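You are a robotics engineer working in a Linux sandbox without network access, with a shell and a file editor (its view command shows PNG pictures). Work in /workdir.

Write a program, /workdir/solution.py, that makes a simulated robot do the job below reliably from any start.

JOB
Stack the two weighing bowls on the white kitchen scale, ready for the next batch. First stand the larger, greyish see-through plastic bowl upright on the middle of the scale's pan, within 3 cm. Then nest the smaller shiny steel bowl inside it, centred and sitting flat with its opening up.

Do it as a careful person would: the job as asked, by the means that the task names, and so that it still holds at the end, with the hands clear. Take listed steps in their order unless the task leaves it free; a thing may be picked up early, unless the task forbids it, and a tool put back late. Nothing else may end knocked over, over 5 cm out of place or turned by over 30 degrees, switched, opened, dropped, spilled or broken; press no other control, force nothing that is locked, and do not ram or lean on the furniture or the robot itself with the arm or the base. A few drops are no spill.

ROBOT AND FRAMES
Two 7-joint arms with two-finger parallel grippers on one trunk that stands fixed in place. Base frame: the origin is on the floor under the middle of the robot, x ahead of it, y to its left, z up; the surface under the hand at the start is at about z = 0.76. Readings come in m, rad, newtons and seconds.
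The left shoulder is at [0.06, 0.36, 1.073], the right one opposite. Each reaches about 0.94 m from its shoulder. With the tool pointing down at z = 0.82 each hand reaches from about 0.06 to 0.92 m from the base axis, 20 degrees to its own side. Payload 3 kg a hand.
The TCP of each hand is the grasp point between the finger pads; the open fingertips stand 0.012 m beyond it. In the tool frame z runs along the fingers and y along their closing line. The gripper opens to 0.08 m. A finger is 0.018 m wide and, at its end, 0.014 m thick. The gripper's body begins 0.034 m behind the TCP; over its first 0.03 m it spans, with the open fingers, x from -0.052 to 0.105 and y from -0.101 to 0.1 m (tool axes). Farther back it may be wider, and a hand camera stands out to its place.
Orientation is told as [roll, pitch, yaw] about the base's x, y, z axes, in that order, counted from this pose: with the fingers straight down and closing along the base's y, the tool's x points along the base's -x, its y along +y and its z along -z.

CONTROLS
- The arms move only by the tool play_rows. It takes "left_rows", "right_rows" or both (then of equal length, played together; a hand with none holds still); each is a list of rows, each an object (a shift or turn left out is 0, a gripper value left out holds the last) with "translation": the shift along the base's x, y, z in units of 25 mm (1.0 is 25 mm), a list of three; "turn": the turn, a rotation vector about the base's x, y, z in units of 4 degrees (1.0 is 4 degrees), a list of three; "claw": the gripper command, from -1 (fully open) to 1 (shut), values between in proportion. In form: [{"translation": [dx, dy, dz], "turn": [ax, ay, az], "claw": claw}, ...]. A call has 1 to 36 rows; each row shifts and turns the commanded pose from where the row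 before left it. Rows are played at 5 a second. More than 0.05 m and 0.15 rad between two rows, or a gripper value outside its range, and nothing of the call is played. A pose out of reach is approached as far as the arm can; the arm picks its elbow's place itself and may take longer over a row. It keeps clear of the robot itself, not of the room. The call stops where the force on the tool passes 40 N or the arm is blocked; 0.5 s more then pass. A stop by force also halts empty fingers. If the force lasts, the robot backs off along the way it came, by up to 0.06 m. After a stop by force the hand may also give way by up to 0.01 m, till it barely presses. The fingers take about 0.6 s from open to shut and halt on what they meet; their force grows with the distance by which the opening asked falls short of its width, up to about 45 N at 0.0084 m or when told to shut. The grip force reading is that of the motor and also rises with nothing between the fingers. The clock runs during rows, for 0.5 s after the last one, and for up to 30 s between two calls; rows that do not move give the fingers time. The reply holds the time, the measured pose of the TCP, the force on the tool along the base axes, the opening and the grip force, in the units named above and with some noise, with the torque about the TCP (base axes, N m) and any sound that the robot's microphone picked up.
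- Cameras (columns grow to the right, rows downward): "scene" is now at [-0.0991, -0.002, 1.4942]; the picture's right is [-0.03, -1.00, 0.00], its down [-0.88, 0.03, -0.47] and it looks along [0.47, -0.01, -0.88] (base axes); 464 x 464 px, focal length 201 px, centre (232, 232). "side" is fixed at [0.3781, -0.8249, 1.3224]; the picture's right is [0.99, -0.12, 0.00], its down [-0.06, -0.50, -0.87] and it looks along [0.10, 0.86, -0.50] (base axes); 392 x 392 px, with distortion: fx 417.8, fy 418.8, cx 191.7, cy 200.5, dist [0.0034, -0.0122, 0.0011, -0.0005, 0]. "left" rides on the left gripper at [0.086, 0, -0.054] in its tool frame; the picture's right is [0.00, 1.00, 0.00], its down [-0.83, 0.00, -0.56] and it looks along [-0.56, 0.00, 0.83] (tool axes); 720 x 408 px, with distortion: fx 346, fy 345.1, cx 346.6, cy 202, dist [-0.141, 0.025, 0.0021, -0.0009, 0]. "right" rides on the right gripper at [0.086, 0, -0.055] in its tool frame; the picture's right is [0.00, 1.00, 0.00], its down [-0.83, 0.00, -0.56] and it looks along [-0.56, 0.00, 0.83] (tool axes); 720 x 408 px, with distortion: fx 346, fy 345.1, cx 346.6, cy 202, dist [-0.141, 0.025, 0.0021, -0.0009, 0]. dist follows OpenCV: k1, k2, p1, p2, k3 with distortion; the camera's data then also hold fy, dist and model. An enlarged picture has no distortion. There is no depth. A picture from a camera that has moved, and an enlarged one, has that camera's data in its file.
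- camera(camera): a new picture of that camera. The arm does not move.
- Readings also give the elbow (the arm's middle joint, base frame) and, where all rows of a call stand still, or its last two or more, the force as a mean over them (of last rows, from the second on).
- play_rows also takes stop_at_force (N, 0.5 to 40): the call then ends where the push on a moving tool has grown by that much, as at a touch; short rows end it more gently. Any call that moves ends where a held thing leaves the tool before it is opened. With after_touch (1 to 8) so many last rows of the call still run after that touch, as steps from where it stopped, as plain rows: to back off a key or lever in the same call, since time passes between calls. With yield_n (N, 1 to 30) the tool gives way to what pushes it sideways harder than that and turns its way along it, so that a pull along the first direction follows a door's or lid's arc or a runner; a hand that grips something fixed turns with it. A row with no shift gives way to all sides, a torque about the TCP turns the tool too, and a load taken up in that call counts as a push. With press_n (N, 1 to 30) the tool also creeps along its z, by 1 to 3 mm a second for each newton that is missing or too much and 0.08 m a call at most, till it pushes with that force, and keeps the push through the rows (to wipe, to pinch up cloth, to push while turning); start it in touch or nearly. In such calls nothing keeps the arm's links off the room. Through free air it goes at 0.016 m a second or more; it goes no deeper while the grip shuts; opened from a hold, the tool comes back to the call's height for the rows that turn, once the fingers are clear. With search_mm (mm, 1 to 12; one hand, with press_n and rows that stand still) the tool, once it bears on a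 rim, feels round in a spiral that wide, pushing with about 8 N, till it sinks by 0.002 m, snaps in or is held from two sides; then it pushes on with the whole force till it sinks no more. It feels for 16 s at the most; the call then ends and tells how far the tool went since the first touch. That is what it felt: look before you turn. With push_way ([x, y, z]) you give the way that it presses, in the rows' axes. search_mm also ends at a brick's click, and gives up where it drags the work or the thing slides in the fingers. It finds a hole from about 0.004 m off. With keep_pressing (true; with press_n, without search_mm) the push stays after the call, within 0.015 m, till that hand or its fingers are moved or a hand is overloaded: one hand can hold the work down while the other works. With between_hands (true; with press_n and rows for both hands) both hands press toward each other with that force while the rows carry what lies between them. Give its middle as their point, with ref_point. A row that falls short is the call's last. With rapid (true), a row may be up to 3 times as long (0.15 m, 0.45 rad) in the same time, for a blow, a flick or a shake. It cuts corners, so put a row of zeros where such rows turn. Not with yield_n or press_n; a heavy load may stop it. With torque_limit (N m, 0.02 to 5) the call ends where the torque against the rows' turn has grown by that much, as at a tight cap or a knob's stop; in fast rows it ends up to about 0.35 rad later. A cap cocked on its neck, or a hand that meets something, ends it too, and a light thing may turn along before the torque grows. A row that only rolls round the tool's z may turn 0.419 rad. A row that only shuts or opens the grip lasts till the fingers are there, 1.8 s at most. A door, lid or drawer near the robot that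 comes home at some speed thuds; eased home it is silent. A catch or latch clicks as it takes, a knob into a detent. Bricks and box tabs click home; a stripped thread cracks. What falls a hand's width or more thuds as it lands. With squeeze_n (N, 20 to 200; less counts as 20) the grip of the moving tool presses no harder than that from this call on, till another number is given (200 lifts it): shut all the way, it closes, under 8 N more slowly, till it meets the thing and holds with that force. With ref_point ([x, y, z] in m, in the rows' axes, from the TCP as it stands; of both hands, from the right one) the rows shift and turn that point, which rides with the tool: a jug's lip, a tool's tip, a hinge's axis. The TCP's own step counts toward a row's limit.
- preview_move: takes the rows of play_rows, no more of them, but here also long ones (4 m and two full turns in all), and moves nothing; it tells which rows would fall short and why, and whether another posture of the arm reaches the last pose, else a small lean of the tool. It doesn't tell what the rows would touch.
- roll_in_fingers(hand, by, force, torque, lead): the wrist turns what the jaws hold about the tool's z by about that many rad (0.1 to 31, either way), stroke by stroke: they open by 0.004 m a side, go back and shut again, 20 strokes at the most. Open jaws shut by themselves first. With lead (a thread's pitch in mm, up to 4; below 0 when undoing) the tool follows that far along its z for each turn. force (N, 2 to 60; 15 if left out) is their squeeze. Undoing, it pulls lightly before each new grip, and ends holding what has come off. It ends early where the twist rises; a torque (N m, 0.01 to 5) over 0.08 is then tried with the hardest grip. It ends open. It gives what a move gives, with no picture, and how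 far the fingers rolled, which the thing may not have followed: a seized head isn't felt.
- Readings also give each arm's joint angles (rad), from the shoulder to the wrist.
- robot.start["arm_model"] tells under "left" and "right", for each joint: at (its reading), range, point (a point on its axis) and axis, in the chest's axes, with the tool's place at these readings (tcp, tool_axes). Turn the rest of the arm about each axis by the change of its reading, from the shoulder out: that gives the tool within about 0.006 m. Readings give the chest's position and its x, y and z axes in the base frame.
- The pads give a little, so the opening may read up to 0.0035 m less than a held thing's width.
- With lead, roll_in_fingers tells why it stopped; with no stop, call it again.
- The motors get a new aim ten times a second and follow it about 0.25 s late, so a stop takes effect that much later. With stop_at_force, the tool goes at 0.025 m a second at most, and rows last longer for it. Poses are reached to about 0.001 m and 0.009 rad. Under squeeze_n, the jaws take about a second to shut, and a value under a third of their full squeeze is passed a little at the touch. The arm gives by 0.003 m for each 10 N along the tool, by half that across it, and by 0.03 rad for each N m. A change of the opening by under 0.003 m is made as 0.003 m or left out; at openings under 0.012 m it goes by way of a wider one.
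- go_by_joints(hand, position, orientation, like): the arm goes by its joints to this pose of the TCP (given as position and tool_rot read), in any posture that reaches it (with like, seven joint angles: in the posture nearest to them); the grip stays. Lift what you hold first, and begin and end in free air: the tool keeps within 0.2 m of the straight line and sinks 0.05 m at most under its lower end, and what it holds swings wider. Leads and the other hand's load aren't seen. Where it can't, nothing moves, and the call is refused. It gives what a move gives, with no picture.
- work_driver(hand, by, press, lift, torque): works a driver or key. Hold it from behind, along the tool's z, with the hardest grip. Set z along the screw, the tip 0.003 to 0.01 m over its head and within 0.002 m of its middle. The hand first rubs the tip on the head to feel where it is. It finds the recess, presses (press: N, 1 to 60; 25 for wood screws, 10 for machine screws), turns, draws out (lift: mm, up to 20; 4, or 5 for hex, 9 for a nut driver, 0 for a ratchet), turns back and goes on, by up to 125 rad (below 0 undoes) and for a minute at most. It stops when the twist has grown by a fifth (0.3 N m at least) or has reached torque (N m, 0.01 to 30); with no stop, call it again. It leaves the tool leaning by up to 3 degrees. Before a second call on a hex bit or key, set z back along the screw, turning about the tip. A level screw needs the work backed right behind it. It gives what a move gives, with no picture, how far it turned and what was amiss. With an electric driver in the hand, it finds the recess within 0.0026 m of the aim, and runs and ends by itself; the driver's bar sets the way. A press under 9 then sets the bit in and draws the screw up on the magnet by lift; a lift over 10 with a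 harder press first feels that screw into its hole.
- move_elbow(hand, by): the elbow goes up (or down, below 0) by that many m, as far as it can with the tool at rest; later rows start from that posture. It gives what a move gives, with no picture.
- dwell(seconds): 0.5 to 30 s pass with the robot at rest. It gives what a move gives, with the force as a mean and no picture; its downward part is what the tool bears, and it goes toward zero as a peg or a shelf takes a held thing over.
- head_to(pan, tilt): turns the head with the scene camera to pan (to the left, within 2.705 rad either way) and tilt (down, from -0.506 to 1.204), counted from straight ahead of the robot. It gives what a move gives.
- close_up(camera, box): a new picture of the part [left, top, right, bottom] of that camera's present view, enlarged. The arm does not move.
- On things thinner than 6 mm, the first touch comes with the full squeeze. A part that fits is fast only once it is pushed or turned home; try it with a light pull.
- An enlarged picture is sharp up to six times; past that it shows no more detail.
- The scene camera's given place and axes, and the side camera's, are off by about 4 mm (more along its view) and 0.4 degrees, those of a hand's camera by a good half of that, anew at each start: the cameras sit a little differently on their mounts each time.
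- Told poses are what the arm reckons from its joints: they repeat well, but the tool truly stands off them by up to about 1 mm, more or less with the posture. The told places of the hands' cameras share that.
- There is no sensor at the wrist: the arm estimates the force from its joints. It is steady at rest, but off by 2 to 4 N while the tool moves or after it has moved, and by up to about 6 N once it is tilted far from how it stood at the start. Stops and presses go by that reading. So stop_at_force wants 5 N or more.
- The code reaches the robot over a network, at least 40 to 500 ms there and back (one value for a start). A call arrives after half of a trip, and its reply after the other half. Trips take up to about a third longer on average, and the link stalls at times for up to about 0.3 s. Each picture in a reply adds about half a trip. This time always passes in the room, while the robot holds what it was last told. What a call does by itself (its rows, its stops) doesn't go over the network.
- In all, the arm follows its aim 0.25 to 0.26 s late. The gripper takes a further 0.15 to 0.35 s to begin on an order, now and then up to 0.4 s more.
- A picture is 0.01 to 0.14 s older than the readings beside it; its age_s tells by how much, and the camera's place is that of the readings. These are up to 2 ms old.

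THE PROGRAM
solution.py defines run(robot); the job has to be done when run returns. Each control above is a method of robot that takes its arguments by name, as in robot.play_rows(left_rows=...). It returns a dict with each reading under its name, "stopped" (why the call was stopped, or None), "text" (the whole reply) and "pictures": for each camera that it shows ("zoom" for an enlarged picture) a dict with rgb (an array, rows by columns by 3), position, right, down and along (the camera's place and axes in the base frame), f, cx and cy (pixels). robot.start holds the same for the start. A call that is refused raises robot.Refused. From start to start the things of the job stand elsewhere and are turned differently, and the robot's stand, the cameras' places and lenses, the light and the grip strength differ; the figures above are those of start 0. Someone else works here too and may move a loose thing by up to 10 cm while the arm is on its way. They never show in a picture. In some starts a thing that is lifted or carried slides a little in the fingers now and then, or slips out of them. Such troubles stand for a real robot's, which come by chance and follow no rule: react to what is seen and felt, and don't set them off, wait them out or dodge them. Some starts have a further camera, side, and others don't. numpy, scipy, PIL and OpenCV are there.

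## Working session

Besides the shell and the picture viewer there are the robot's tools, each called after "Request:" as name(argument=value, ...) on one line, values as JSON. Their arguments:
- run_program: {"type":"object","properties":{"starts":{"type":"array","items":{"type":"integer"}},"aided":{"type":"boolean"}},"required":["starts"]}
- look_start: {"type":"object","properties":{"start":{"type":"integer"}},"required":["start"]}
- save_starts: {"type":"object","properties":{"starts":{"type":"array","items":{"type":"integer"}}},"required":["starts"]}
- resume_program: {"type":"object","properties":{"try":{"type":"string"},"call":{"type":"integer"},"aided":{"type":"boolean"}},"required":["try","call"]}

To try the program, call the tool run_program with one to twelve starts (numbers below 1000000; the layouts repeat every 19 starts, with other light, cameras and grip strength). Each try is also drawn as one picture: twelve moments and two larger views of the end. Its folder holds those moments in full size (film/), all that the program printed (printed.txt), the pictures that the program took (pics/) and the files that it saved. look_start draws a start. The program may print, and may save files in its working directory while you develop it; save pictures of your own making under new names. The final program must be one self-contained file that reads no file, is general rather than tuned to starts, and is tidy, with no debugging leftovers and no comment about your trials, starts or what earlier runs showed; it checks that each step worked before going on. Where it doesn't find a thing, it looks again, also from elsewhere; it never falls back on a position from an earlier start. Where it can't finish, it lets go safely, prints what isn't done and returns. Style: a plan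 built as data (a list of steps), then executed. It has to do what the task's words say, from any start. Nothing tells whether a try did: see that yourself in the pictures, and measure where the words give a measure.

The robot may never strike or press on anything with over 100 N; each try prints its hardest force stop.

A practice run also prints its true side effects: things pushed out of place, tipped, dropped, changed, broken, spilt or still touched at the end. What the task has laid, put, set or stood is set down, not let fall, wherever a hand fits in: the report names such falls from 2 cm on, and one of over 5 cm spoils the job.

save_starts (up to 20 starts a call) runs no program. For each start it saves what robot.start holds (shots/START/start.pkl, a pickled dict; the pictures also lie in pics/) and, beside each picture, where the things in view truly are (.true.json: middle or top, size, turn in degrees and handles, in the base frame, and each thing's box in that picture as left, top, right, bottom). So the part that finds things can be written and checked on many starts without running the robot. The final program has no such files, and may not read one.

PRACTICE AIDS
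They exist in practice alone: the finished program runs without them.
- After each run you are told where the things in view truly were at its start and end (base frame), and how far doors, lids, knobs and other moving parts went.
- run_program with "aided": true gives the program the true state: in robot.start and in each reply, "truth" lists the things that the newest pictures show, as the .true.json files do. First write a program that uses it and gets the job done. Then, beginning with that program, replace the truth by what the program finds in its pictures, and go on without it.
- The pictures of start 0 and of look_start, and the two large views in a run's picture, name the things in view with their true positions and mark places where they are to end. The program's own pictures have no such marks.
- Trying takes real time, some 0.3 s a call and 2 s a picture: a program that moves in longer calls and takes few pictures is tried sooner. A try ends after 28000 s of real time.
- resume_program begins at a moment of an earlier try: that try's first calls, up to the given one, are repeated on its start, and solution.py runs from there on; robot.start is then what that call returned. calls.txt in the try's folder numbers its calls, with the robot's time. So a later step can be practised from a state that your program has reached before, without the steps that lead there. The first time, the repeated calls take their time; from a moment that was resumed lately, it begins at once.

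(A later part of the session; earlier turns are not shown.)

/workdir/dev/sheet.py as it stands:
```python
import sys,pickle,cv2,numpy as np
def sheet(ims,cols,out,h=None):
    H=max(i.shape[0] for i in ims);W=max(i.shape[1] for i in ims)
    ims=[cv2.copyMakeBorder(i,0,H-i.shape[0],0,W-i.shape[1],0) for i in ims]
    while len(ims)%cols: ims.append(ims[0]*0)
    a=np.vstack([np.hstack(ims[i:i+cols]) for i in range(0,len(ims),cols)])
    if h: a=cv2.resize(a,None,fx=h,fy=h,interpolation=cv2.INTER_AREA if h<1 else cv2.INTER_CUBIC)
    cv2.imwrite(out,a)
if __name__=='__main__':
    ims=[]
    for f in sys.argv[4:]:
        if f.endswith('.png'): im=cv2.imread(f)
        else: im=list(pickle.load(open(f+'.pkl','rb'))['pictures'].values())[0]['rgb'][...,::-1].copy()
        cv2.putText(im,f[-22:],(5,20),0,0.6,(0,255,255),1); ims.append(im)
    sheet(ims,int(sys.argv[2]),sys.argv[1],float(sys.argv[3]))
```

```bash
cd /workdir; grep -E '^ *#|no:' runs/005_start2/printed.txt | cut -c1-220; cd runs/005_start2; python3 ../../dev/sheet.py ../../dev/a.png 4 0.62 $(ls *.pkl | sed 's/.pkl//')
```

```text
  # survey 2.7 {'plastl': [0.307, 0.063, 0.76], 'plastt': 0, 'pann': [0.618, -0.2, 0.778], 'steell': [0.363, 0.503, 0.76], 'steelt': 0} tcp [0.3997, -0.1996, 1.0703] 0.0801
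  # survey 2.7 {'plastl': [0.307, 0.063, 0.76], 'plastt': 0, 'pann': [0.618, -0.2, 0.778], 'steell': [0.363, 0.503, 0.76], 'steelt': 0} tcp [0.4001, 0.3599, 1.0702] 0.0801
  # scale 4.9 {'plastl': [0.307, 0.063, 0.76], 'plastt': 0, 'pann': [0.618, -0.2, 0.778], 'steell': [0.363, 0.503, 0.76], 'steelt': 0} tcp [0.5187, -0.2005, 1.0271] 0.0801
## hand right yaw 0
  # hover_p 10.5 {'plastl': [0.307, 0.063, 0.76], 'plastt': 0, 'pann': [0.618, -0.2, 0.778], 'steell': [0.363, 0.503, 0.76], 'steelt': 0} tcp [0.3071, -0.0534, 0.9272] 0.0357
  # near_p 12.2 {'plastl': [0.307, 0.063, 0.76], 'plastt': 0, 'pann': [0.618, -0.2, 0.778], 'steell': [0.363, 0.503, 0.76], 'steelt': 0} tcp [0.3066, -0.0261, 0.8455] 0.0357
  # in_p 14.6 {'plastl': [0.307, 0.063, 0.76], 'plastt': 0, 'pann': [0.618, -0.2, 0.778], 'steell': [0.363, 0.503, 0.76], 'steelt': 0} tcp [0.3079, -0.0155, 0.8129] 0.0357
  # held_p 17.7 {'plastl': [0.305, 0.062, 0.792], 'plastt': 1, 'pann': [0.618, -0.2, 0.778], 'steell': [0.363, 0.503, 0.76], 'steelt': 0} tcp [0.307, -0.0148, 0.8471] 0.0043
  # over_p 21.9 {'plastl': [0.617, -0.201, 0.794], 'plastt': 1, 'pann': [0.618, -0.2, 0.778], 'steell': [0.363, 0.503, 0.76], 'steelt': 0} tcp [0.5917, -0.2738, 0.8492] 0.0043
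  # down_p 24.3 {'plastl': [0.616, -0.2, 0.779], 'plastt': 0, 'pann': [0.618, -0.2, 0.778], 'steell': [0.363, 0.503, 0.76], 'steelt': 0} tcp [0.5916, -0.273, 0.8315] 0.0043
  # check_p 29.0 {'plastl': [0.616, -0.2, 0.778], 'plastt': 0, 'pann': [0.618, -0.2, 0.778], 'steell': [0.363, 0.503, 0.76], 'steelt': 0} tcp [0.5778, -0.3089, 0.9446] 0.0801
## hand left yaw 0
  # hover_s 34.4 {'plastl': [0.616, -0.2, 0.778], 'plastt': 0, 'pann': [0.618, -0.2, 0.778], 'steell': [0.363, 0.503, 0.76], 'steelt': 0} tcp [0.3624, 0.5961, 0.9234] 0.036
  # near_s 36.8 {'plastl': [0.616, -0.2, 0.778], 'plastt': 0, 'pann': [0.618, -0.2, 0.778], 'steell': [0.363, 0.503, 0.76], 'steelt': 0} tcp [0.3632, 0.5711, 0.8431] 0.036
  # in_s 39.4 {'plastl': [0.616, -0.2, 0.778], 'plastt': 0, 'pann': [0.618, -0.2, 0.778], 'steell': [0.363, 0.503, 0.76], 'steelt': 0} tcp [0.3632, 0.5611, 0.8081] 0.036
  # held_s 42.3 {'plastl': [0.616, -0.2, 0.778], 'plastt': 0, 'pann': [0.618, -0.2, 0.778], 'steell': [0.36, 0.504, 0.794], 'steelt': 1} tcp [0.363, 0.561, 0.8431] 0.0026
  # held_s 47.9 {'plastl': [0.616, -0.2, 0.778], 'plastt': 0, 'pann': [0.618, -0.2, 0.778], 'steell': [0.558, -0.01, 0.794], 'steelt': 1} tcp [0.5199, 0.0315, 0.8435] 0.0026
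  # high_s 49.6 {'plastl': [0.616, -0.2, 0.778], 'plastt': 0, 'pann': [0.618, -0.2, 0.778], 'steell': [0.556, -0.008, 0.852], 'steelt': 1} tcp [0.518, 0.0331, 0.9012] 0.0024
  # over_s 52.6 {'plastl': [0.616, -0.2, 0.778], 'plastt': 0, 'pann': [0.618, -0.2, 0.778], 'steell': [0.613, -0.201, 0.852], 'steelt': 1} tcp [0.5749, -0.1588, 0.9019] 0.0026
  # low_s 54.4 {'plastl': [0.616, -0.2, 0.778], 'plastt': 0, 'pann': [0.618, -0.2, 0.778], 'steell': [0.613, -0.201, 0.8], 'steelt': 1} tcp [0.575, -0.159, 0.8485] 0.0026
  # down_s 56.7 {'plastl': [0.615, -0.199, 0.779], 'plastt': 1, 'pann': [0.618, -0.2, 0.778], 'steell': [0.613, -0.202, 0.787], 'steelt': 1} tcp [0.5751, -0.1599, 0.8345] 0.0024
  # check_s 61.5 {'plastl': [0.611, -0.194, 0.778], 'plastt': 0, 'pann': [0.618, -0.2, 0.778], 'steell': [0.61, -0.198, 0.785], 'steelt': 0} tcp [0.5508, -0.1349, 0.9493] 0.0796
```

View /workdir/dev/a.png

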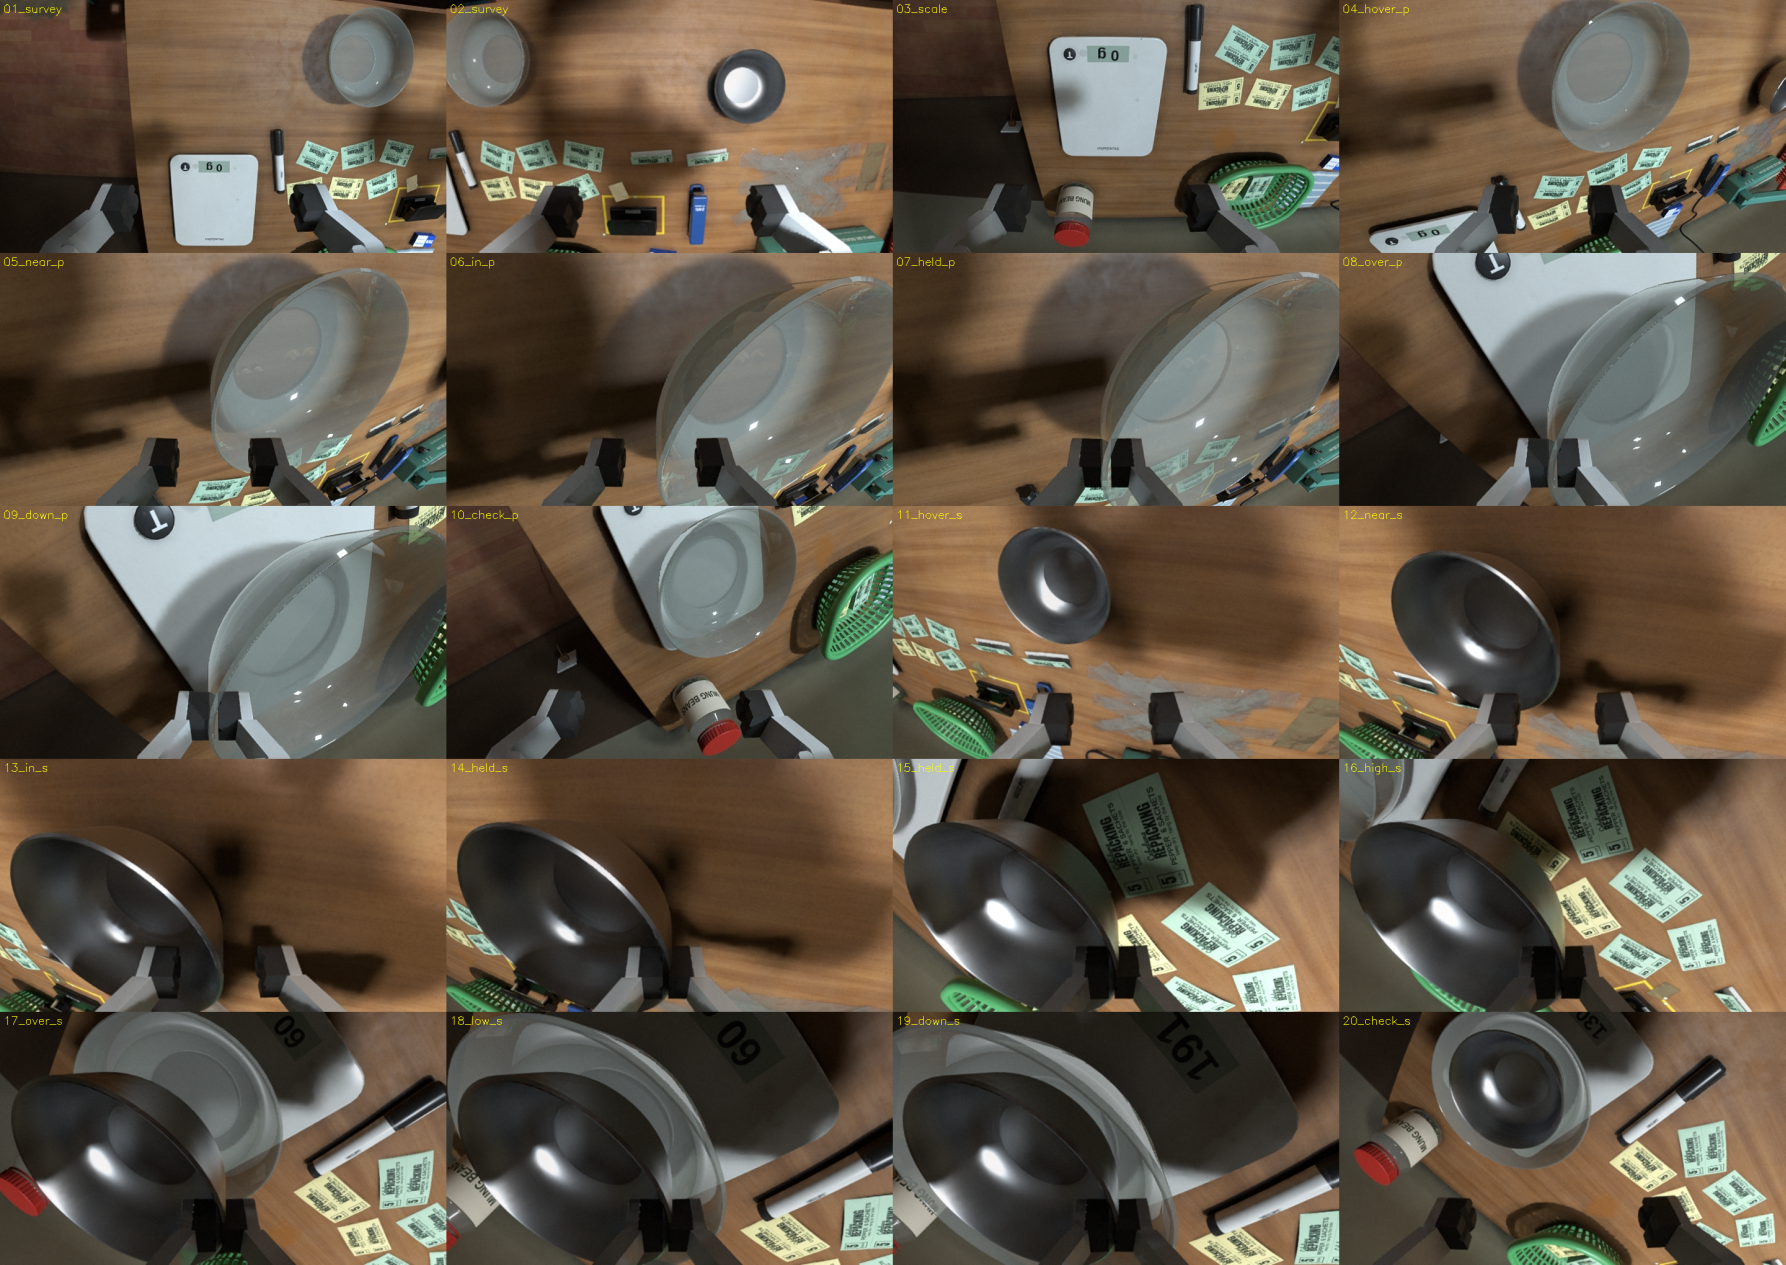

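Request:
run_program(starts=[1,3,4,5,6,7,8,9,10,11,12,14], aided=true)

```text
start 1: the program ran to its end; ended at 52 s after 50 calls; force stops 0; side effects: none; picture: runs/006_start1/film.png
truly, at the start (base frame, m): plastic bowl middle [0.359, 0.001, 0.79], turned 175.0 degrees; kitchen scale pan top [0.668, -0.2, 0.778], turned -90.0 degrees; steel bowl middle [0.436, 0.464, 0.785], turned 174.0 degrees; punch lever middle [0.687, 0.3, 0.799], turned to -0.0 degrees (shut 0.0, open 22.0); stapler arm middle [0.671, 0.43, 0.8], turned to -0.0 degrees (shut 0.0, open 4.0); hole punch middle [0.69, 0.3, 0.77], turned -90.0 degrees; sachet offcut middle [0.629, 0.272, 0.761], its own corners [[0.605, 0.279, 0.761], [0.615, 0.251, 0.761], [0.653, 0.264, 0.761], [0.642, 0.292, 0.761]], 100% lying open; staple magazine middle [0.671, 0.43, 0.785], turned to -0.0 degrees (shut 0.0, open 7.0); folded label card middle [0.55, 0.34, 0.765], its own corners [[0.54, 0.378, 0.774], [0.545, 0.301, 0.774], [0.541, 0.3, 0.761], [0.536, 0.378, 0.761]], 62% lying open; label card middle [0.625, 0.185, 0.761], its own corners [[0.586, 0.211, 0.761], [0.616, 0.139, 0.76], [0.664, 0.158, 0.76], [0.635, 0.231, 0.761]], 100% lying open; stapler middle [0.67, 0.43, 0.775], turned 180.0 degrees; label card middle [0.55, 0.205, 0.761], its own corners [[0.533, 0.248, 0.76], [0.517, 0.172, 0.76], [0.567, 0.161, 0.76], [0.584, 0.237, 0.76]], 100% lying open; folded label card middle [0.551, 0.448, 0.765], its own corners [[0.538, 0.485, 0.774], [0.549, 0.408, 0.774], [0.545, 0.407, 0.762], [0.534, 0.485, 0.762]], 61% lying open; staple box middle [0.8, 0.36, 0.767], turned -100.0 degrees; label card middle [0.55, 0.105, 0.761], its own corners [[0.515, 0.136, 0.76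], [0.534, 0.061, 0.76], [0.585, 0.073, 0.76], [0.566, 0.149, 0.76]], 100% lying open; kitchen scale middle [0.65, -0.2, 0.769], turned -90.0 degrees
truly, at the end (base frame, m): plastic bowl middle [0.657, -0.194, 0.808], turned 160.0 degrees; kitchen scale pan top [0.668, -0.2, 0.778], turned -90.0 degrees; steel bowl middle [0.661, -0.194, 0.81], turned -139.0 degrees; marker pen middle [0.56, -0.07, 0.769], turned -172.0 degrees; kitchen scale middle [0.65, -0.2, 0.769], turned -90.0 degrees; kitchen scale tare button middle [0.564, -0.255, 0.779], slid to -0.0 (shut 0.0, open 0.002); label card middle [0.632, -0.005, 0.761], its own corners [[0.599, 0.028, 0.76], [0.614, -0.048, 0.76], [0.665, -0.039, 0.76], [0.65, 0.038, 0.76]], 100% lying open; label card middle [0.555, 0.012, 0.762], its own corners [[0.544, 0.057, 0.76], [0.517, -0.016, 0.76], [0.566, -0.034, 0.76], [0.593, 0.039, 0.76]], 100% lying open; label card middle [0.63, 0.09, 0.762], its own corners [[0.608, 0.131, 0.76], [0.6, 0.054, 0.76], [0.652, 0.048, 0.76], [0.66, 0.126, 0.76]], 100% lying open; label card middle [0.55, 0.105, 0.761], its own corners [[0.515, 0.136, 0.76], [0.534, 0.061, 0.76], [0.585, 0.073, 0.76], [0.566, 0.149, 0.76]], 100% lying open; jar lid middle [0.89, -0.27, 0.869], turned -90.0 degrees; bean jar middle [0.89, -0.27, 0.816], turned -90.0 degrees; label card middle [0.625, 0.185, 0.761], its own corners [[0.586, 0.211, 0.761], [0.616, 0.139, 0.76], [0.664, 0.158, 0.76], [0.635, 0.231, 0.761]], 100% lying open; card bundle middle [0.86, 0.085, 0.774], turned 175.0 degrees; label card middle [0.55, 0.205, 0.761], its own corners [[0.533, 0.248, 0.76], [0.517, 0.172, 0.76], [0.567, 0.161, 0.76], [0.584, 0.237, 0.76]], 100% lying open; slotted basin middle [0.86, 0.12,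 0.795], turned 180.0 degrees
truly, parts that move: punch lever turns from 0 (shut) to 22 (open) degrees: -0 at the start, -0 to -0 on the way, -0 at the end; stapler arm turns from 0 (shut) to 4 (open) degrees: -0 at the start, -0 to -0 on the way, -0 at the end; staple magazine turns from 0 (shut) to 7 (open) degrees: -0 at the start, -0 to -0 on the way, -0 at the end; kitchen scale tare button slides from 0 (shut) to 2 (open) mm: -0 at the start, -0 to -0 on the way, -0 at the end; punch pins slides from 0 (shut) to 8 (open) mm: -0 at the start, -0 to -0 on the way, -0 at the end

start 3: the program ran to its end; ended at 53 s after 52 calls; force stops 0; side effects: none; picture: runs/006_start3/film.png
truly, at the start (base frame, m): plastic bowl middle [0.401, -0.115, 0.79], turned -43.0 degrees; kitchen scale pan top [0.718, -0.2, 0.778], turned -90.0 degrees; steel bowl middle [0.481, 0.166, 0.785], turned 152.0 degrees; label card middle [0.6, 0.105, 0.761], its own corners [[0.565, 0.136, 0.76], [0.584, 0.061, 0.76], [0.635, 0.074, 0.76], [0.616, 0.149, 0.76]], 100% lying open; label card middle [0.68, 0.09, 0.762], its own corners [[0.658, 0.131, 0.76], [0.65, 0.054, 0.76], [0.702, 0.049, 0.76], [0.71, 0.126, 0.76]], 100% lying open; label card middle [0.675, 0.185, 0.761], its own corners [[0.636, 0.211, 0.761], [0.665, 0.139, 0.76], [0.714, 0.159, 0.76], [0.684, 0.231, 0.761]], 100% lying open; label card middle [0.6, 0.205, 0.761], its own corners [[0.583, 0.248, 0.76], [0.566, 0.172, 0.76], [0.617, 0.161, 0.76], [0.634, 0.238, 0.76]], 100% lying open; label card middle [0.605, 0.012, 0.762], its own corners [[0.594, 0.057, 0.76], [0.567, -0.016, 0.76], [0.616, -0.033, 0.76], [0.643, 0.04, 0.76]], 100% lying open; label card middle [0.682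, -0.005, 0.761], its own corners [[0.649, 0.028, 0.76], [0.664, -0.048, 0.76], [0.715, -0.038, 0.76], [0.7, 0.038, 0.76]], 100% lying open; kitchen scale tare button middle [0.614, -0.255, 0.779], slid to -0.0 (shut 0.0, open 0.002); sachet offcut middle [0.679, 0.272, 0.761], its own corners [[0.655, 0.279, 0.761], [0.665, 0.251, 0.761], [0.702, 0.264, 0.761], [0.692, 0.293, 0.761]], 100% lying open; punch lever middle [0.737, 0.3, 0.799], turned to -0.0 degrees (shut 0.0, open 22.0); marker pen middle [0.61, -0.07, 0.769], turned -172.0 degrees; punch pins middle [0.731, 0.3, 0.795], slid to -0.0 (shut 0.0, open 0.008); hole punch middle [0.74, 0.3, 0.77], turned -90.0 degrees; folded label card middle [0.6, 0.34, 0.765], its own corners [[0.589, 0.379, 0.774], [0.595, 0.301, 0.774], [0.591, 0.301, 0.761], [0.586, 0.378, 0.761]], 62% lying open
truly, at the end (base frame, m): plastic bowl middle [0.72, -0.211, 0.808], turned -67.0 degrees; kitchen scale pan top [0.718, -0.2, 0.778], turned -90.0 degrees; steel bowl middle [0.719, -0.209, 0.81], turned 132.0 degrees; kitchen scale tare button middle [0.614, -0.255, 0.779], slid to -0.0 (shut 0.0, open 0.002); kitchen scale middle [0.7, -0.2, 0.769], turned -90.0 degrees; jar lid middle [0.94, -0.27, 0.869], turned -90.0 degrees; bean jar middle [0.94, -0.27, 0.816], turned -90.0 degrees; marker pen middle [0.61, -0.07, 0.769], turned -172.0 degrees; label card middle [0.682, -0.005, 0.761], its own corners [[0.649, 0.028, 0.76], [0.664, -0.048, 0.76], [0.715, -0.038, 0.76], [0.7, 0.038, 0.76]], 100% lying open; label card middle [0.605, 0.012, 0.762], its own corners [[0.594, 0.057, 0.76], [0.567, -0.016, 0.76], [0.616, -0.033, 0.76], [0.643, 0.04, 0.76]], 100% lying open; sachet strip middle [0.605, 0.682, 0.761],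 its own corners [[0.607, 0.803, 0.761], [0.577, 0.8, 0.761], [0.602, 0.562, 0.762], [0.632, 0.565, 0.761]], 100% lying open; sachet strip middle [0.625, 0.633, 0.764], its own corners [[0.657, 0.749, 0.761], [0.627, 0.754, 0.764], [0.594, 0.517, 0.761], [0.624, 0.512, 0.761]], 100% lying open; label card middle [0.68, 0.09, 0.762], its own corners [[0.658, 0.131, 0.76], [0.65, 0.054, 0.76], [0.702, 0.049, 0.76], [0.71, 0.126, 0.76]], 100% lying open; sachet strip middle [0.639, 0.651, 0.763], its own corners [[0.617, 0.77, 0.762], [0.588, 0.761, 0.763], [0.661, 0.533, 0.762], [0.69, 0.542, 0.762]], 100% lying open; folded label card middle [0.601, 0.448, 0.765], its own corners [[0.588, 0.485, 0.774], [0.599, 0.408, 0.774], [0.595, 0.408, 0.762], [0.584, 0.485, 0.762]], 61% lying open; sachet strip middle [0.661, 0.672, 0.761], its own corners [[0.73, 0.771, 0.761], [0.704, 0.785, 0.761], [0.591, 0.573, 0.761], [0.618, 0.559, 0.761]], 100% lying open
truly, parts that move: kitchen scale tare button slides from 0 (shut) to 2 (open) mm: -0 at the start, -0 to -0 on the way, -0 at the end; punch lever turns from 0 (shut) to 22 (open) degrees: -0 at the start, -0 to -0 on the way, -0 at the end; punch pins slides from 0 (shut) to 8 (open) mm: -0 at the start, -0 to -0 on the way, -0 at the end; stapler arm turns from 0 (shut) to 4 (open) degrees: -0 at the start, -0 to -0 on the way, -0 at the end; staple magazine turns from 0 (shut) to 7 (open) degrees: -0 at the start, -0 to -0 on the way, -0 at the end

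start 4: the program ran to its end; ended at 56 s after 54 calls; force stops 0; side effects: none; picture: runs/006_start4/film.png
truly, at the start (base frame, m): plastic bowl middle [0.386, -0.055, 0.79], turned -173.0 degrees; kitchen scale pan top [0.668, -0.2, 0.778], turned -90.0 degrees; steel bowl middle [0.374, 0.373, 0.785], turned 17.0 degrees; punch lever middle [0.687, 0.3, 0.799], turned to -0.0 degrees (shut 0.0, open 22.0); label card middle [0.55, 0.205, 0.761], its own corners [[0.533, 0.248, 0.76], [0.517, 0.172, 0.76], [0.567, 0.161, 0.76], [0.584, 0.237, 0.76]], 100% lying open; sachet offcut middle [0.629, 0.272, 0.761], its own corners [[0.605, 0.279, 0.761], [0.615, 0.251, 0.761], [0.653, 0.264, 0.761], [0.642, 0.292, 0.761]], 100% lying open; folded label card middle [0.55, 0.34, 0.765], its own corners [[0.54, 0.378, 0.774], [0.545, 0.301, 0.774], [0.541, 0.3, 0.761], [0.536, 0.378, 0.761]], 62% lying open; label card middle [0.625, 0.185, 0.761], its own corners [[0.586, 0.211, 0.761], [0.616, 0.139, 0.76], [0.664, 0.158, 0.76], [0.635, 0.231, 0.761]], 100% lying open; hole punch middle [0.69, 0.3, 0.77], turned -90.0 degrees; stapler arm middle [0.671, 0.43, 0.8], turned to -0.0 degrees (shut 0.0, open 4.0); label card middle [0.55, 0.105, 0.761], its own corners [[0.515, 0.136, 0.76], [0.534, 0.061, 0.76], [0.585, 0.073, 0.76], [0.566, 0.149, 0.76]], 100% lying open; staple magazine middle [0.671, 0.43, 0.785], turned to -0.0 degrees (shut 0.0, open 7.0); label card middle [0.63, 0.09, 0.762], its own corners [[0.608, 0.131, 0.76], [0.6, 0.054, 0.76], [0.652, 0.048, 0.76], [0.66, 0.126, 0.76]], 100% lying open; folded label card middle [0.551, 0.448, 0.765], its own corners [[0.538, 0.485, 0.774], [0.549, 0.408, 0.774], [0.545, 0.407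, 0.762], [0.534, 0.485, 0.762]], 61% lying open; stapler middle [0.67, 0.43, 0.775], turned 180.0 degrees; kitchen scale tare button middle [0.564, -0.255, 0.779], slid to -0.0 (shut 0.0, open 0.002)
truly, at the end (base frame, m): plastic bowl middle [0.672, -0.21, 0.808], turned 161.0 degrees; kitchen scale pan top [0.668, -0.2, 0.778], turned -90.0 degrees; steel bowl middle [0.671, -0.209, 0.81], turned 5.0 degrees; kitchen scale tare button middle [0.564, -0.255, 0.779], slid to -0.0 (shut 0.0, open 0.002); kitchen scale middle [0.65, -0.2, 0.769], turned -90.0 degrees; jar lid middle [0.89, -0.27, 0.869], turned -90.0 degrees; bean jar middle [0.89, -0.27, 0.816], turned -90.0 degrees; marker pen middle [0.56, -0.07, 0.769], turned -172.0 degrees; label card middle [0.632, -0.005, 0.761], its own corners [[0.599, 0.028, 0.76], [0.614, -0.048, 0.76], [0.665, -0.039, 0.76], [0.65, 0.038, 0.76]], 100% lying open; label card middle [0.555, 0.012, 0.762], its own corners [[0.544, 0.057, 0.76], [0.517, -0.016, 0.76], [0.566, -0.034, 0.76], [0.593, 0.039, 0.76]], 100% lying open; sachet strip middle [0.555, 0.682, 0.761], its own corners [[0.557, 0.803, 0.761], [0.527, 0.8, 0.761], [0.552, 0.561, 0.762], [0.582, 0.565, 0.761]], 100% lying open; sachet strip middle [0.576, 0.633, 0.764], its own corners [[0.607, 0.749, 0.761], [0.578, 0.753, 0.764], [0.544, 0.516, 0.761], [0.574, 0.512, 0.761]], 100% lying open; sachet strip middle [0.59, 0.651, 0.763], its own corners [[0.567, 0.77, 0.762], [0.538, 0.76, 0.763], [0.611, 0.533, 0.762], [0.64, 0.541, 0.762]], 100% lying open; sachet strip middle [0.611, 0.672, 0.761], its own corners [[0.681, 0.771, 0.761], [0.654, 0.785, 0.761], [0.542, 0.573, 0.761], [0.568, 0.559, 0.761]], 100% lying open; folded label card middle [0.551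, 0.448, 0.765], its own corners [[0.538, 0.485, 0.774], [0.549, 0.408, 0.774], [0.545, 0.407, 0.762], [0.534, 0.485, 0.762]], 61% lying open; sachet strip middle [0.622, 0.622, 0.762], its own corners [[0.714, 0.701, 0.762], [0.691, 0.721, 0.762], [0.531, 0.543, 0.761], [0.553, 0.523, 0.761]], 100% lying open
truly, parts that move: punch lever turns from 0 (shut) to 22 (open) degrees: -0 at the start, -0 to -0 on the way, -0 at the end; stapler arm turns from 0 (shut) to 4 (open) degrees: -0 at the start, -0 to -0 on the way, -0 at the end; staple magazine turns from 0 (shut) to 7 (open) degrees: -0 at the start, -0 to -0 on the way, -0 at the end; kitchen scale tare button slides from 0 (shut) to 2 (open) mm: -0 at the start, -0 to -0 on the way, -0 at the end; punch pins slides from 0 (shut) to 8 (open) mm: -0 at the start, -0 to -0 on the way, -0 at the end

start 5: the program ran to its end; ended at 81 s after 65 calls; force stops 0; side effects: none; picture: runs/006_start5/film.png
truly, at the start (base frame, m): plastic bowl middle [0.335, -0.12, 0.79], turned 100.0 degrees; kitchen scale pan top [0.668, -0.3, 0.778], turned -90.0 degrees; steel bowl middle [0.412, 0.24, 0.785], turned 45.0 degrees; label card middle [0.55, 0.105, 0.761], its own corners [[0.533, 0.148, 0.76], [0.517, 0.072, 0.76], [0.567, 0.061, 0.76], [0.584, 0.137, 0.76]], 100% lying open; punch lever middle [0.687, 0.2, 0.799], turned to -0.0 degrees (shut 0.0, open 22.0); punch pins middle [0.681, 0.2, 0.795], slid to -0.0 (shut 0.0, open 0.008); label card middle [0.625, 0.085, 0.761], its own corners [[0.586, 0.111, 0.761], [0.615, 0.039, 0.76], [0.664, 0.058, 0.76], [0.635, 0.131, 0.761]], 100% lying open; sachet offcut middle [0.629, 0.172, 0.761], its own corners [[0.605, 0.179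, 0.761], [0.615, 0.151, 0.761], [0.653, 0.164, 0.761], [0.642, 0.192, 0.761]], 100% lying open; label card middle [0.55, 0.005, 0.761], its own corners [[0.515, 0.036, 0.76], [0.534, -0.039, 0.76], [0.585, -0.027, 0.76], [0.566, 0.049, 0.76]], 100% lying open; folded label card middle [0.55, 0.24, 0.765], its own corners [[0.54, 0.278, 0.774], [0.545, 0.201, 0.774], [0.541, 0.2, 0.761], [0.536, 0.278, 0.761]], 62% lying open; hole punch middle [0.69, 0.2, 0.77], turned -90.0 degrees; label card middle [0.63, -0.01, 0.762], its own corners [[0.608, 0.031, 0.76], [0.6, -0.046, 0.76], [0.652, -0.052, 0.76], [0.66, 0.026, 0.76]], 100% lying open; stapler arm middle [0.671, 0.33, 0.8], turned to -0.0 degrees (shut 0.0, open 4.0); kitchen scale tare button middle [0.564, -0.355, 0.779], slid to -0.0 (shut 0.0, open 0.002); label card middle [0.555, -0.088, 0.762], its own corners [[0.544, -0.043, 0.76], [0.517, -0.116, 0.76], [0.566, -0.134, 0.76], [0.593, -0.061, 0.76]], 100% lying open; staple magazine middle [0.671, 0.33, 0.785], turned to -0.0 degrees (shut 0.0, open 7.0)
truly, at the end (base frame, m): plastic bowl middle [0.664, -0.301, 0.808], turned 83.0 degrees; kitchen scale pan top [0.668, -0.3, 0.778], turned -90.0 degrees; steel bowl middle [0.666, -0.299, 0.81], turned 32.0 degrees; kitchen scale tare button middle [0.564, -0.355, 0.779], slid to -0.0 (shut 0.0, open 0.002); kitchen scale middle [0.65, -0.3, 0.769], turned -90.0 degrees; jar lid middle [0.89, -0.37, 0.869], turned -90.0 degrees; marker pen middle [0.56, -0.17, 0.769], turned -172.0 degrees; bean jar middle [0.89, -0.37, 0.816], turned -90.0 degrees; label card middle [0.632, -0.105, 0.761], its own corners [[0.599, -0.072, 0.76], [0.614, -0.148, 0.76], [0.665, -0.139, 0.76], [0.65, -0.062, 0.76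]], 100% lying open; label card middle [0.555, -0.088, 0.762], its own corners [[0.544, -0.043, 0.76], [0.517, -0.116, 0.76], [0.566, -0.134, 0.76], [0.593, -0.061, 0.76]], 100% lying open; sachet strip middle [0.555, 0.582, 0.761], its own corners [[0.557, 0.703, 0.761], [0.527, 0.7, 0.761], [0.552, 0.461, 0.762], [0.582, 0.465, 0.761]], 100% lying open; sachet strip middle [0.575, 0.533, 0.764], its own corners [[0.607, 0.649, 0.761], [0.577, 0.653, 0.764], [0.544, 0.416, 0.761], [0.574, 0.412, 0.761]], 100% lying open; sachet strip middle [0.59, 0.551, 0.763], its own corners [[0.567, 0.67, 0.762], [0.538, 0.66, 0.763], [0.611, 0.433, 0.762], [0.64, 0.441, 0.762]], 100% lying open; sachet strip middle [0.611, 0.572, 0.761], its own corners [[0.681, 0.671, 0.761], [0.654, 0.685, 0.761], [0.542, 0.473, 0.761], [0.568, 0.459, 0.761]], 100% lying open; sachet strip middle [0.623, 0.603, 0.763], its own corners [[0.708, 0.688, 0.761], [0.685, 0.707, 0.761], [0.538, 0.518, 0.761], [0.561, 0.499, 0.763]], 100% lying open; sachet strip middle [0.624, 0.576, 0.763], its own corners [[0.549, 0.67, 0.762], [0.528, 0.649, 0.762], [0.7, 0.482, 0.762], [0.72, 0.504, 0.761]], 100% lying open
truly, parts that move: punch lever turns from 0 (shut) to 22 (open) degrees: -0 at the start, -0 to -0 on the way, -0 at the end; punch pins slides from 0 (shut) to 8 (open) mm: -0 at the start, -0 to -0 on the way, -0 at the end; stapler arm turns from 0 (shut) to 4 (open) degrees: -0 at the start, -0 to -0 on the way, -0 at the end; kitchen scale tare button slides from 0 (shut) to 2 (open) mm: -0 at the start, -0 to -0 on the way, -0 at the end; staple magazine turns from 0 (shut) to 7 (open) degrees: -0 at the start, -0 to -0 on the way, -0 at the end

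start 6: the program ran to its end; ended at 72 s after 50 calls; force stops 0; side effects: none; picture: runs/006_start6/film.png
truly, at the start (base frame, m): plastic bowl middle [0.336, -0.178, 0.79], turned 3.0 degrees; kitchen scale pan top [0.668, -0.25, 0.778], turned -90.0 degrees; steel bowl middle [0.359, 0.287, 0.785], turned -41.0 degrees; punch lever middle [0.687, 0.25, 0.799], turned to -0.0 degrees (shut 0.0, open 22.0); punch pins middle [0.681, 0.25, 0.795], slid to -0.0 (shut 0.0, open 0.008); kitchen scale tare button middle [0.564, -0.305, 0.779], slid to -0.0 (shut 0.0, open 0.002); label card middle [0.625, 0.135, 0.761], its own corners [[0.586, 0.161, 0.761], [0.616, 0.089, 0.76], [0.664, 0.108, 0.76], [0.635, 0.181, 0.761]], 100% lying open; label card middle [0.55, 0.155, 0.761], its own corners [[0.533, 0.198, 0.76], [0.517, 0.122, 0.76], [0.567, 0.111, 0.76], [0.584, 0.187, 0.76]], 100% lying open; sachet offcut middle [0.629, 0.222, 0.761], its own corners [[0.605, 0.229, 0.761], [0.615, 0.201, 0.761], [0.653, 0.214, 0.761], [0.642, 0.242, 0.761]], 100% lying open; label card middle [0.63, 0.04, 0.762], its own corners [[0.608, 0.081, 0.76], [0.6, 0.004, 0.76], [0.652, -0.002, 0.76], [0.66, 0.076, 0.76]], 100% lying open; label card middle [0.55, 0.055, 0.761], its own corners [[0.515, 0.086, 0.76], [0.534, 0.011, 0.76], [0.585, 0.023, 0.76], [0.566, 0.099, 0.76]], 100% lying open; hole punch middle [0.69, 0.25, 0.77], turned -90.0 degrees; folded label card middle [0.55, 0.29, 0.765], its own corners [[0.54, 0.328, 0.774], [0.545, 0.251, 0.774], [0.541, 0.25, 0.761], [0.536, 0.328, 0.761]], 62% lying open; kitchen scale middle [0.65, -0.25, 0.769], turned -90.0 degrees; marker pen middle [0.56, -0.12, 0.769], turned -172.0 degrees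; label card middle [0.555, -0.038, 0.762], its own corners [[0.544, 0.007, 0.76], [0.517, -0.066, 0.76], [0.566, -0.084, 0.76], [0.593, -0.011, 0.76]], 100% lying open
truly, at the end (base frame, m): plastic bowl middle [0.669, -0.258, 0.808], turned -21.0 degrees; kitchen scale pan top [0.668, -0.25, 0.778], turned -90.0 degrees; steel bowl middle [0.671, -0.257, 0.81], turned -64.0 degrees; kitchen scale tare button middle [0.564, -0.305, 0.779], slid to -0.0 (shut 0.0, open 0.002); kitchen scale middle [0.65, -0.25, 0.769], turned -90.0 degrees; jar lid middle [0.89, -0.32, 0.869], turned -90.0 degrees; bean jar middle [0.89, -0.32, 0.816], turned -90.0 degrees; marker pen middle [0.56, -0.12, 0.769], turned -172.0 degrees; label card middle [0.632, -0.055, 0.761], its own corners [[0.599, -0.022, 0.76], [0.614, -0.098, 0.76], [0.665, -0.089, 0.76], [0.65, -0.012, 0.76]], 100% lying open; label card middle [0.555, -0.038, 0.762], its own corners [[0.544, 0.007, 0.76], [0.517, -0.066, 0.76], [0.566, -0.084, 0.76], [0.593, -0.011, 0.76]], 100% lying open; sachet strip middle [0.555, 0.632, 0.761], its own corners [[0.557, 0.753, 0.761], [0.527, 0.75, 0.761], [0.552, 0.511, 0.762], [0.582, 0.515, 0.761]], 100% lying open; sachet strip middle [0.575, 0.583, 0.764], its own corners [[0.607, 0.699, 0.761], [0.577, 0.703, 0.764], [0.544, 0.466, 0.761], [0.574, 0.462, 0.761]], 100% lying open; sachet strip middle [0.59, 0.601, 0.763], its own corners [[0.567, 0.72, 0.762], [0.538, 0.71, 0.763], [0.611, 0.483, 0.762], [0.64, 0.491, 0.762]], 100% lying open; sachet strip middle [0.611, 0.622, 0.761], its own corners [[0.681, 0.721, 0.761], [0.654, 0.735, 0.761], [0.542, 0.523, 0.761], [0.568, 0.509, 0.761]], 100% lying open; sachet strip middle [0.624, 0.626, 0.763], its own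 corners [[0.549, 0.72, 0.762], [0.528, 0.699, 0.762], [0.7, 0.532, 0.762], [0.72, 0.554, 0.761]], 100% lying open; sachet strip middle [0.623, 0.653, 0.763], its own corners [[0.708, 0.738, 0.761], [0.685, 0.757, 0.761], [0.538, 0.568, 0.761], [0.561, 0.549, 0.763]], 100% lying open
truly, parts that move: punch lever turns from 0 (shut) to 22 (open) degrees: -0 at the start, -0 to -0 on the way, -0 at the end; punch pins slides from 0 (shut) to 8 (open) mm: -0 at the start, -0 to -0 on the way, -0 at the end; kitchen scale tare button slides from 0 (shut) to 2 (open) mm: -0 at the start, -0 to -0 on the way, -0 at the end; stapler arm turns from 0 (shut) to 4 (open) degrees: -0 at the start, -0 to -0 on the way, -0 at the end; staple magazine turns from 0 (shut) to 7 (open) degrees: -0 at the start, -0 to -0 on the way, -0 at the end

start 7: the program ran to its end; ended at 61 s after 52 calls; force stops 0; side effects: none; picture: runs/006_start7/film.png
truly, at the start (base frame, m): plastic bowl middle [0.438, -0.061, 0.79], turned 77.0 degrees; kitchen scale pan top [0.768, -0.35, 0.778], turned -90.0 degrees; steel bowl middle [0.436, 0.201, 0.785], turned 72.0 degrees; folded label card middle [0.65, 0.19, 0.765], its own corners [[0.639, 0.229, 0.774], [0.645, 0.151, 0.774], [0.641, 0.151, 0.761], [0.636, 0.228, 0.761]], 62% lying open; label card middle [0.65, 0.055, 0.761], its own corners [[0.633, 0.098, 0.76], [0.616, 0.022, 0.76], [0.667, 0.011, 0.76], [0.684, 0.088, 0.76]], 100% lying open; kitchen scale tare button middle [0.664, -0.405, 0.779], slid to -0.0 (shut 0.0, open 0.002); marker pen middle [0.66, -0.22, 0.769], turned -172.0 degrees; folded label card middle [0.651, 0.298, 0.765], its own corners [[0.638, 0.335, 0.774], [0.649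, 0.258, 0.774], [0.645, 0.258, 0.762], [0.634, 0.335, 0.762]], 61% lying open; sachet offcut middle [0.729, 0.122, 0.761], its own corners [[0.705, 0.129, 0.761], [0.715, 0.101, 0.761], [0.752, 0.114, 0.761], [0.742, 0.143, 0.761]], 100% lying open; label card middle [0.65, -0.045, 0.761], its own corners [[0.615, -0.014, 0.76], [0.634, -0.089, 0.76], [0.685, -0.076, 0.76], [0.666, -0.001, 0.76]], 100% lying open; punch pins middle [0.781, 0.15, 0.795], slid to -0.0 (shut 0.0, open 0.008); punch lever middle [0.787, 0.15, 0.799], turned to -0.0 degrees (shut 0.0, open 22.0); label card middle [0.725, 0.035, 0.761], its own corners [[0.686, 0.061, 0.761], [0.715, -0.011, 0.76], [0.764, 0.009, 0.76], [0.734, 0.081, 0.761]], 100% lying open; kitchen scale middle [0.75, -0.35, 0.769], turned -90.0 degrees; stapler arm middle [0.771, 0.28, 0.8], turned to -0.0 degrees (shut 0.0, open 4.0); label card middle [0.655, -0.138, 0.762], its own corners [[0.644, -0.093, 0.76], [0.617, -0.166, 0.76], [0.666, -0.183, 0.76], [0.693, -0.11, 0.76]], 100% lying open
truly, at the end (base frame, m): plastic bowl middle [0.768, -0.36, 0.808], turned 57.0 degrees; kitchen scale pan top [0.768, -0.35, 0.778], turned -90.0 degrees; steel bowl middle [0.765, -0.357, 0.81], turned 56.0 degrees; kitchen scale tare button middle [0.664, -0.405, 0.779], slid to -0.0 (shut 0.0, open 0.002); kitchen scale middle [0.75, -0.35, 0.769], turned -90.0 degrees; jar lid middle [0.99, -0.42, 0.869], turned -90.0 degrees; bean jar middle [0.99, -0.42, 0.816], turned -90.0 degrees; marker pen middle [0.66, -0.22, 0.769], turned -172.0 degrees; label card middle [0.732, -0.155, 0.761], its own corners [[0.699, -0.122, 0.76], [0.714, -0.198, 0.76], [0.765, -0.188, 0.76], [0.75, -0.112, 0.76]], 100% lying open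; label card middle [0.655, -0.138, 0.762], its own corners [[0.644, -0.093, 0.76], [0.617, -0.166, 0.76], [0.666, -0.183, 0.76], [0.693, -0.11, 0.76]], 100% lying open; label card middle [0.73, -0.06, 0.762], its own corners [[0.708, -0.019, 0.76], [0.7, -0.096, 0.76], [0.752, -0.101, 0.76], [0.76, -0.024, 0.76]], 100% lying open; sachet strip middle [0.655, 0.532, 0.761], its own corners [[0.657, 0.653, 0.761], [0.627, 0.65, 0.761], [0.652, 0.412, 0.762], [0.682, 0.415, 0.761]], 100% lying open; label card middle [0.65, -0.045, 0.761], its own corners [[0.615, -0.014, 0.76], [0.634, -0.089, 0.76], [0.685, -0.076, 0.76], [0.666, -0.001, 0.76]], 100% lying open
truly, parts that move: kitchen scale tare button slides from 0 (shut) to 2 (open) mm: -0 at the start, -0 to -0 on the way, -0 at the end; punch pins slides from 0 (shut) to 8 (open) mm: -0 at the start, -0 to -0 on the way, -0 at the end; punch lever turns from 0 (shut) to 22 (open) degrees: -0 at the start, -0 to -0 on the way, -0 at the end; stapler arm turns from 0 (shut) to 4 (open) degrees: -0 at the start, -0 to -0 on the way, -0 at the end; staple magazine turns from 0 (shut) to 7 (open) degrees: -0 at the start, -0 to -0 on the way, -0 at the end

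start 8: the program ran to its end; ended at 57 s after 50 calls; force stops 0; side effects: none; picture: runs/006_start8/film.png
truly, at the start (base frame, m): plastic bowl middle [0.409, 0.005, 0.79], turned -57.0 degrees; kitchen scale pan top [0.718, -0.3, 0.778], turned -90.0 degrees; steel bowl middle [0.352, 0.336, 0.785], turned 9.0 degrees; stapler arm middle [0.721, 0.33, 0.8], turned to -0.0 degrees (shut 0.0, open 4.0); kitchen scale middle [0.7, -0.3, 0.769], turned -90.0 degrees; marker pen middle [0.61, -0.17, 0.769], turned -172.0 degrees; kitchen scale tare button middle [0.614, -0.355, 0.779], slid to -0.0 (shut 0.0, open 0.002); folded label card middle [0.6, 0.24, 0.765], its own corners [[0.59, 0.278, 0.774], [0.595, 0.201, 0.774], [0.591, 0.2, 0.761], [0.586, 0.278, 0.761]], 62% lying open; folded label card middle [0.601, 0.348, 0.765], its own corners [[0.588, 0.385, 0.774], [0.599, 0.308, 0.774], [0.595, 0.307, 0.762], [0.584, 0.384, 0.762]], 61% lying open; staple magazine middle [0.721, 0.33, 0.785], turned to -0.0 degrees (shut 0.0, open 7.0); punch lever middle [0.737, 0.2, 0.799], turned to -0.0 degrees (shut 0.0, open 22.0); punch pins middle [0.731, 0.2, 0.795], slid to -0.0 (shut 0.0, open 0.008); label card middle [0.682, -0.105, 0.761], its own corners [[0.649, -0.072, 0.76], [0.664, -0.148, 0.76], [0.715, -0.139, 0.76], [0.7, -0.062, 0.76]], 100% lying open; stapler middle [0.72, 0.33, 0.775], turned 180.0 degrees; label card middle [0.605, -0.088, 0.762], its own corners [[0.594, -0.043, 0.76], [0.567, -0.116, 0.76], [0.616, -0.134, 0.76], [0.643, -0.061, 0.76]], 100% lying open; sachet offcut middle [0.679, 0.171, 0.761], its own corners [[0.655, 0.179, 0.761], [0.665, 0.151, 0.761], [0.703, 0.164, 0.761], [0.692, 0.192,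 0.761]], 100% lying open
truly, at the end (base frame, m): plastic bowl middle [0.709, -0.304, 0.808], turned -71.0 degrees; kitchen scale pan top [0.718, -0.3, 0.778], turned -90.0 degrees; steel bowl middle [0.711, -0.303, 0.81], turned -19.0 degrees; kitchen scale tare button middle [0.614, -0.355, 0.779], slid to -0.0 (shut 0.0, open 0.002); kitchen scale middle [0.7, -0.3, 0.769], turned -90.0 degrees; jar lid middle [0.94, -0.37, 0.869], turned -90.0 degrees; marker pen middle [0.61, -0.17, 0.769], turned -172.0 degrees; bean jar middle [0.94, -0.37, 0.816], turned -90.0 degrees; label card middle [0.682, -0.105, 0.761], its own corners [[0.649, -0.072, 0.76], [0.664, -0.148, 0.76], [0.715, -0.139, 0.76], [0.7, -0.062, 0.76]], 100% lying open; label card middle [0.605, -0.088, 0.762], its own corners [[0.594, -0.043, 0.76], [0.567, -0.116, 0.76], [0.616, -0.134, 0.76], [0.643, -0.061, 0.76]], 100% lying open; sachet strip middle [0.605, 0.582, 0.761], its own corners [[0.607, 0.703, 0.761], [0.577, 0.7, 0.761], [0.602, 0.461, 0.762], [0.632, 0.464, 0.761]], 100% lying open; label card middle [0.68, -0.01, 0.762], its own corners [[0.658, 0.031, 0.76], [0.65, -0.046, 0.76], [0.702, -0.052, 0.76], [0.71, 0.026, 0.76]], 100% lying open; sachet strip middle [0.625, 0.533, 0.764], its own corners [[0.657, 0.649, 0.761], [0.627, 0.653, 0.764], [0.594, 0.416, 0.761], [0.624, 0.412, 0.761]], 100% lying open; sachet strip middle [0.64, 0.551, 0.763], its own corners [[0.617, 0.67, 0.762], [0.588, 0.66, 0.763], [0.661, 0.433, 0.762], [0.69, 0.441, 0.762]], 100% lying open; label card middle [0.6, 0.005, 0.761], its own corners [[0.565, 0.036, 0.76], [0.584, -0.039, 0.76], [0.635, -0.027, 0.76], [0.616, 0.049, 0.76]], 100% lying open; sachet strip middle [0.661, 0.572, 0.761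], its own corners [[0.731, 0.671, 0.761], [0.704, 0.685, 0.761], [0.592, 0.473, 0.761], [0.618, 0.459, 0.761]], 100% lying open
truly, parts that move: stapler arm turns from 0 (shut) to 4 (open) degrees: -0 at the start, -0 to -0 on the way, -0 at the end; kitchen scale tare button slides from 0 (shut) to 2 (open) mm: -0 at the start, -0 to -0 on the way, -0 at the end; staple magazine turns from 0 (shut) to 7 (open) degrees: -0 at the start, -0 to -0 on the way, -0 at the end; punch lever turns from 0 (shut) to 22 (open) degrees: -0 at the start, -0 to -0 on the way, -0 at the end; punch pins slides from 0 (shut) to 8 (open) mm: -0 at the start, -0 to -0 on the way, -0 at the end

start 9: the program ran to its end; ended at 53 s after 50 calls; force stops 0; side effects: none; picture: runs/006_start9/film.png
truly, at the start (base frame, m): plastic bowl middle [0.322, 0.089, 0.79], turned 104.0 degrees; kitchen scale pan top [0.668, -0.2, 0.778], turned -90.0 degrees; steel bowl middle [0.32, 0.27, 0.785], turned -9.0 degrees; marker pen middle [0.56, -0.07, 0.769], turned -172.0 degrees; label card middle [0.555, 0.012, 0.762], its own corners [[0.544, 0.057, 0.76], [0.517, -0.016, 0.76], [0.566, -0.034, 0.76], [0.593, 0.039, 0.76]], 100% lying open; folded label card middle [0.55, 0.34, 0.765], its own corners [[0.54, 0.378, 0.774], [0.545, 0.301, 0.774], [0.541, 0.3, 0.761], [0.536, 0.378, 0.761]], 62% lying open; label card middle [0.632, -0.005, 0.761], its own corners [[0.599, 0.028, 0.76], [0.614, -0.048, 0.76], [0.665, -0.039, 0.76], [0.65, 0.038, 0.76]], 100% lying open; kitchen scale tare button middle [0.564, -0.255, 0.779], slid to -0.0 (shut 0.0, open 0.002); punch lever middle [0.687, 0.3, 0.799], turned to -0.0 degrees (shut 0.0, open 22.0); punch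 pins middle [0.681, 0.3, 0.795], slid to -0.0 (shut 0.0, open 0.008); label card middle [0.55, 0.205, 0.761], its own corners [[0.533, 0.248, 0.76], [0.517, 0.172, 0.76], [0.567, 0.161, 0.76], [0.584, 0.237, 0.76]], 100% lying open; stapler arm middle [0.671, 0.43, 0.8], turned to -0.0 degrees (shut 0.0, open 4.0); folded label card middle [0.551, 0.448, 0.765], its own corners [[0.538, 0.485, 0.774], [0.549, 0.408, 0.774], [0.545, 0.407, 0.762], [0.534, 0.485, 0.762]], 61% lying open; sachet offcut middle [0.629, 0.272, 0.761], its own corners [[0.605, 0.279, 0.761], [0.615, 0.251, 0.761], [0.653, 0.264, 0.761], [0.642, 0.292, 0.761]], 100% lying open; label card middle [0.55, 0.105, 0.761], its own corners [[0.515, 0.136, 0.76], [0.534, 0.061, 0.76], [0.585, 0.073, 0.76], [0.566, 0.149, 0.76]], 100% lying open; kitchen scale middle [0.65, -0.2, 0.769], turned -90.0 degrees
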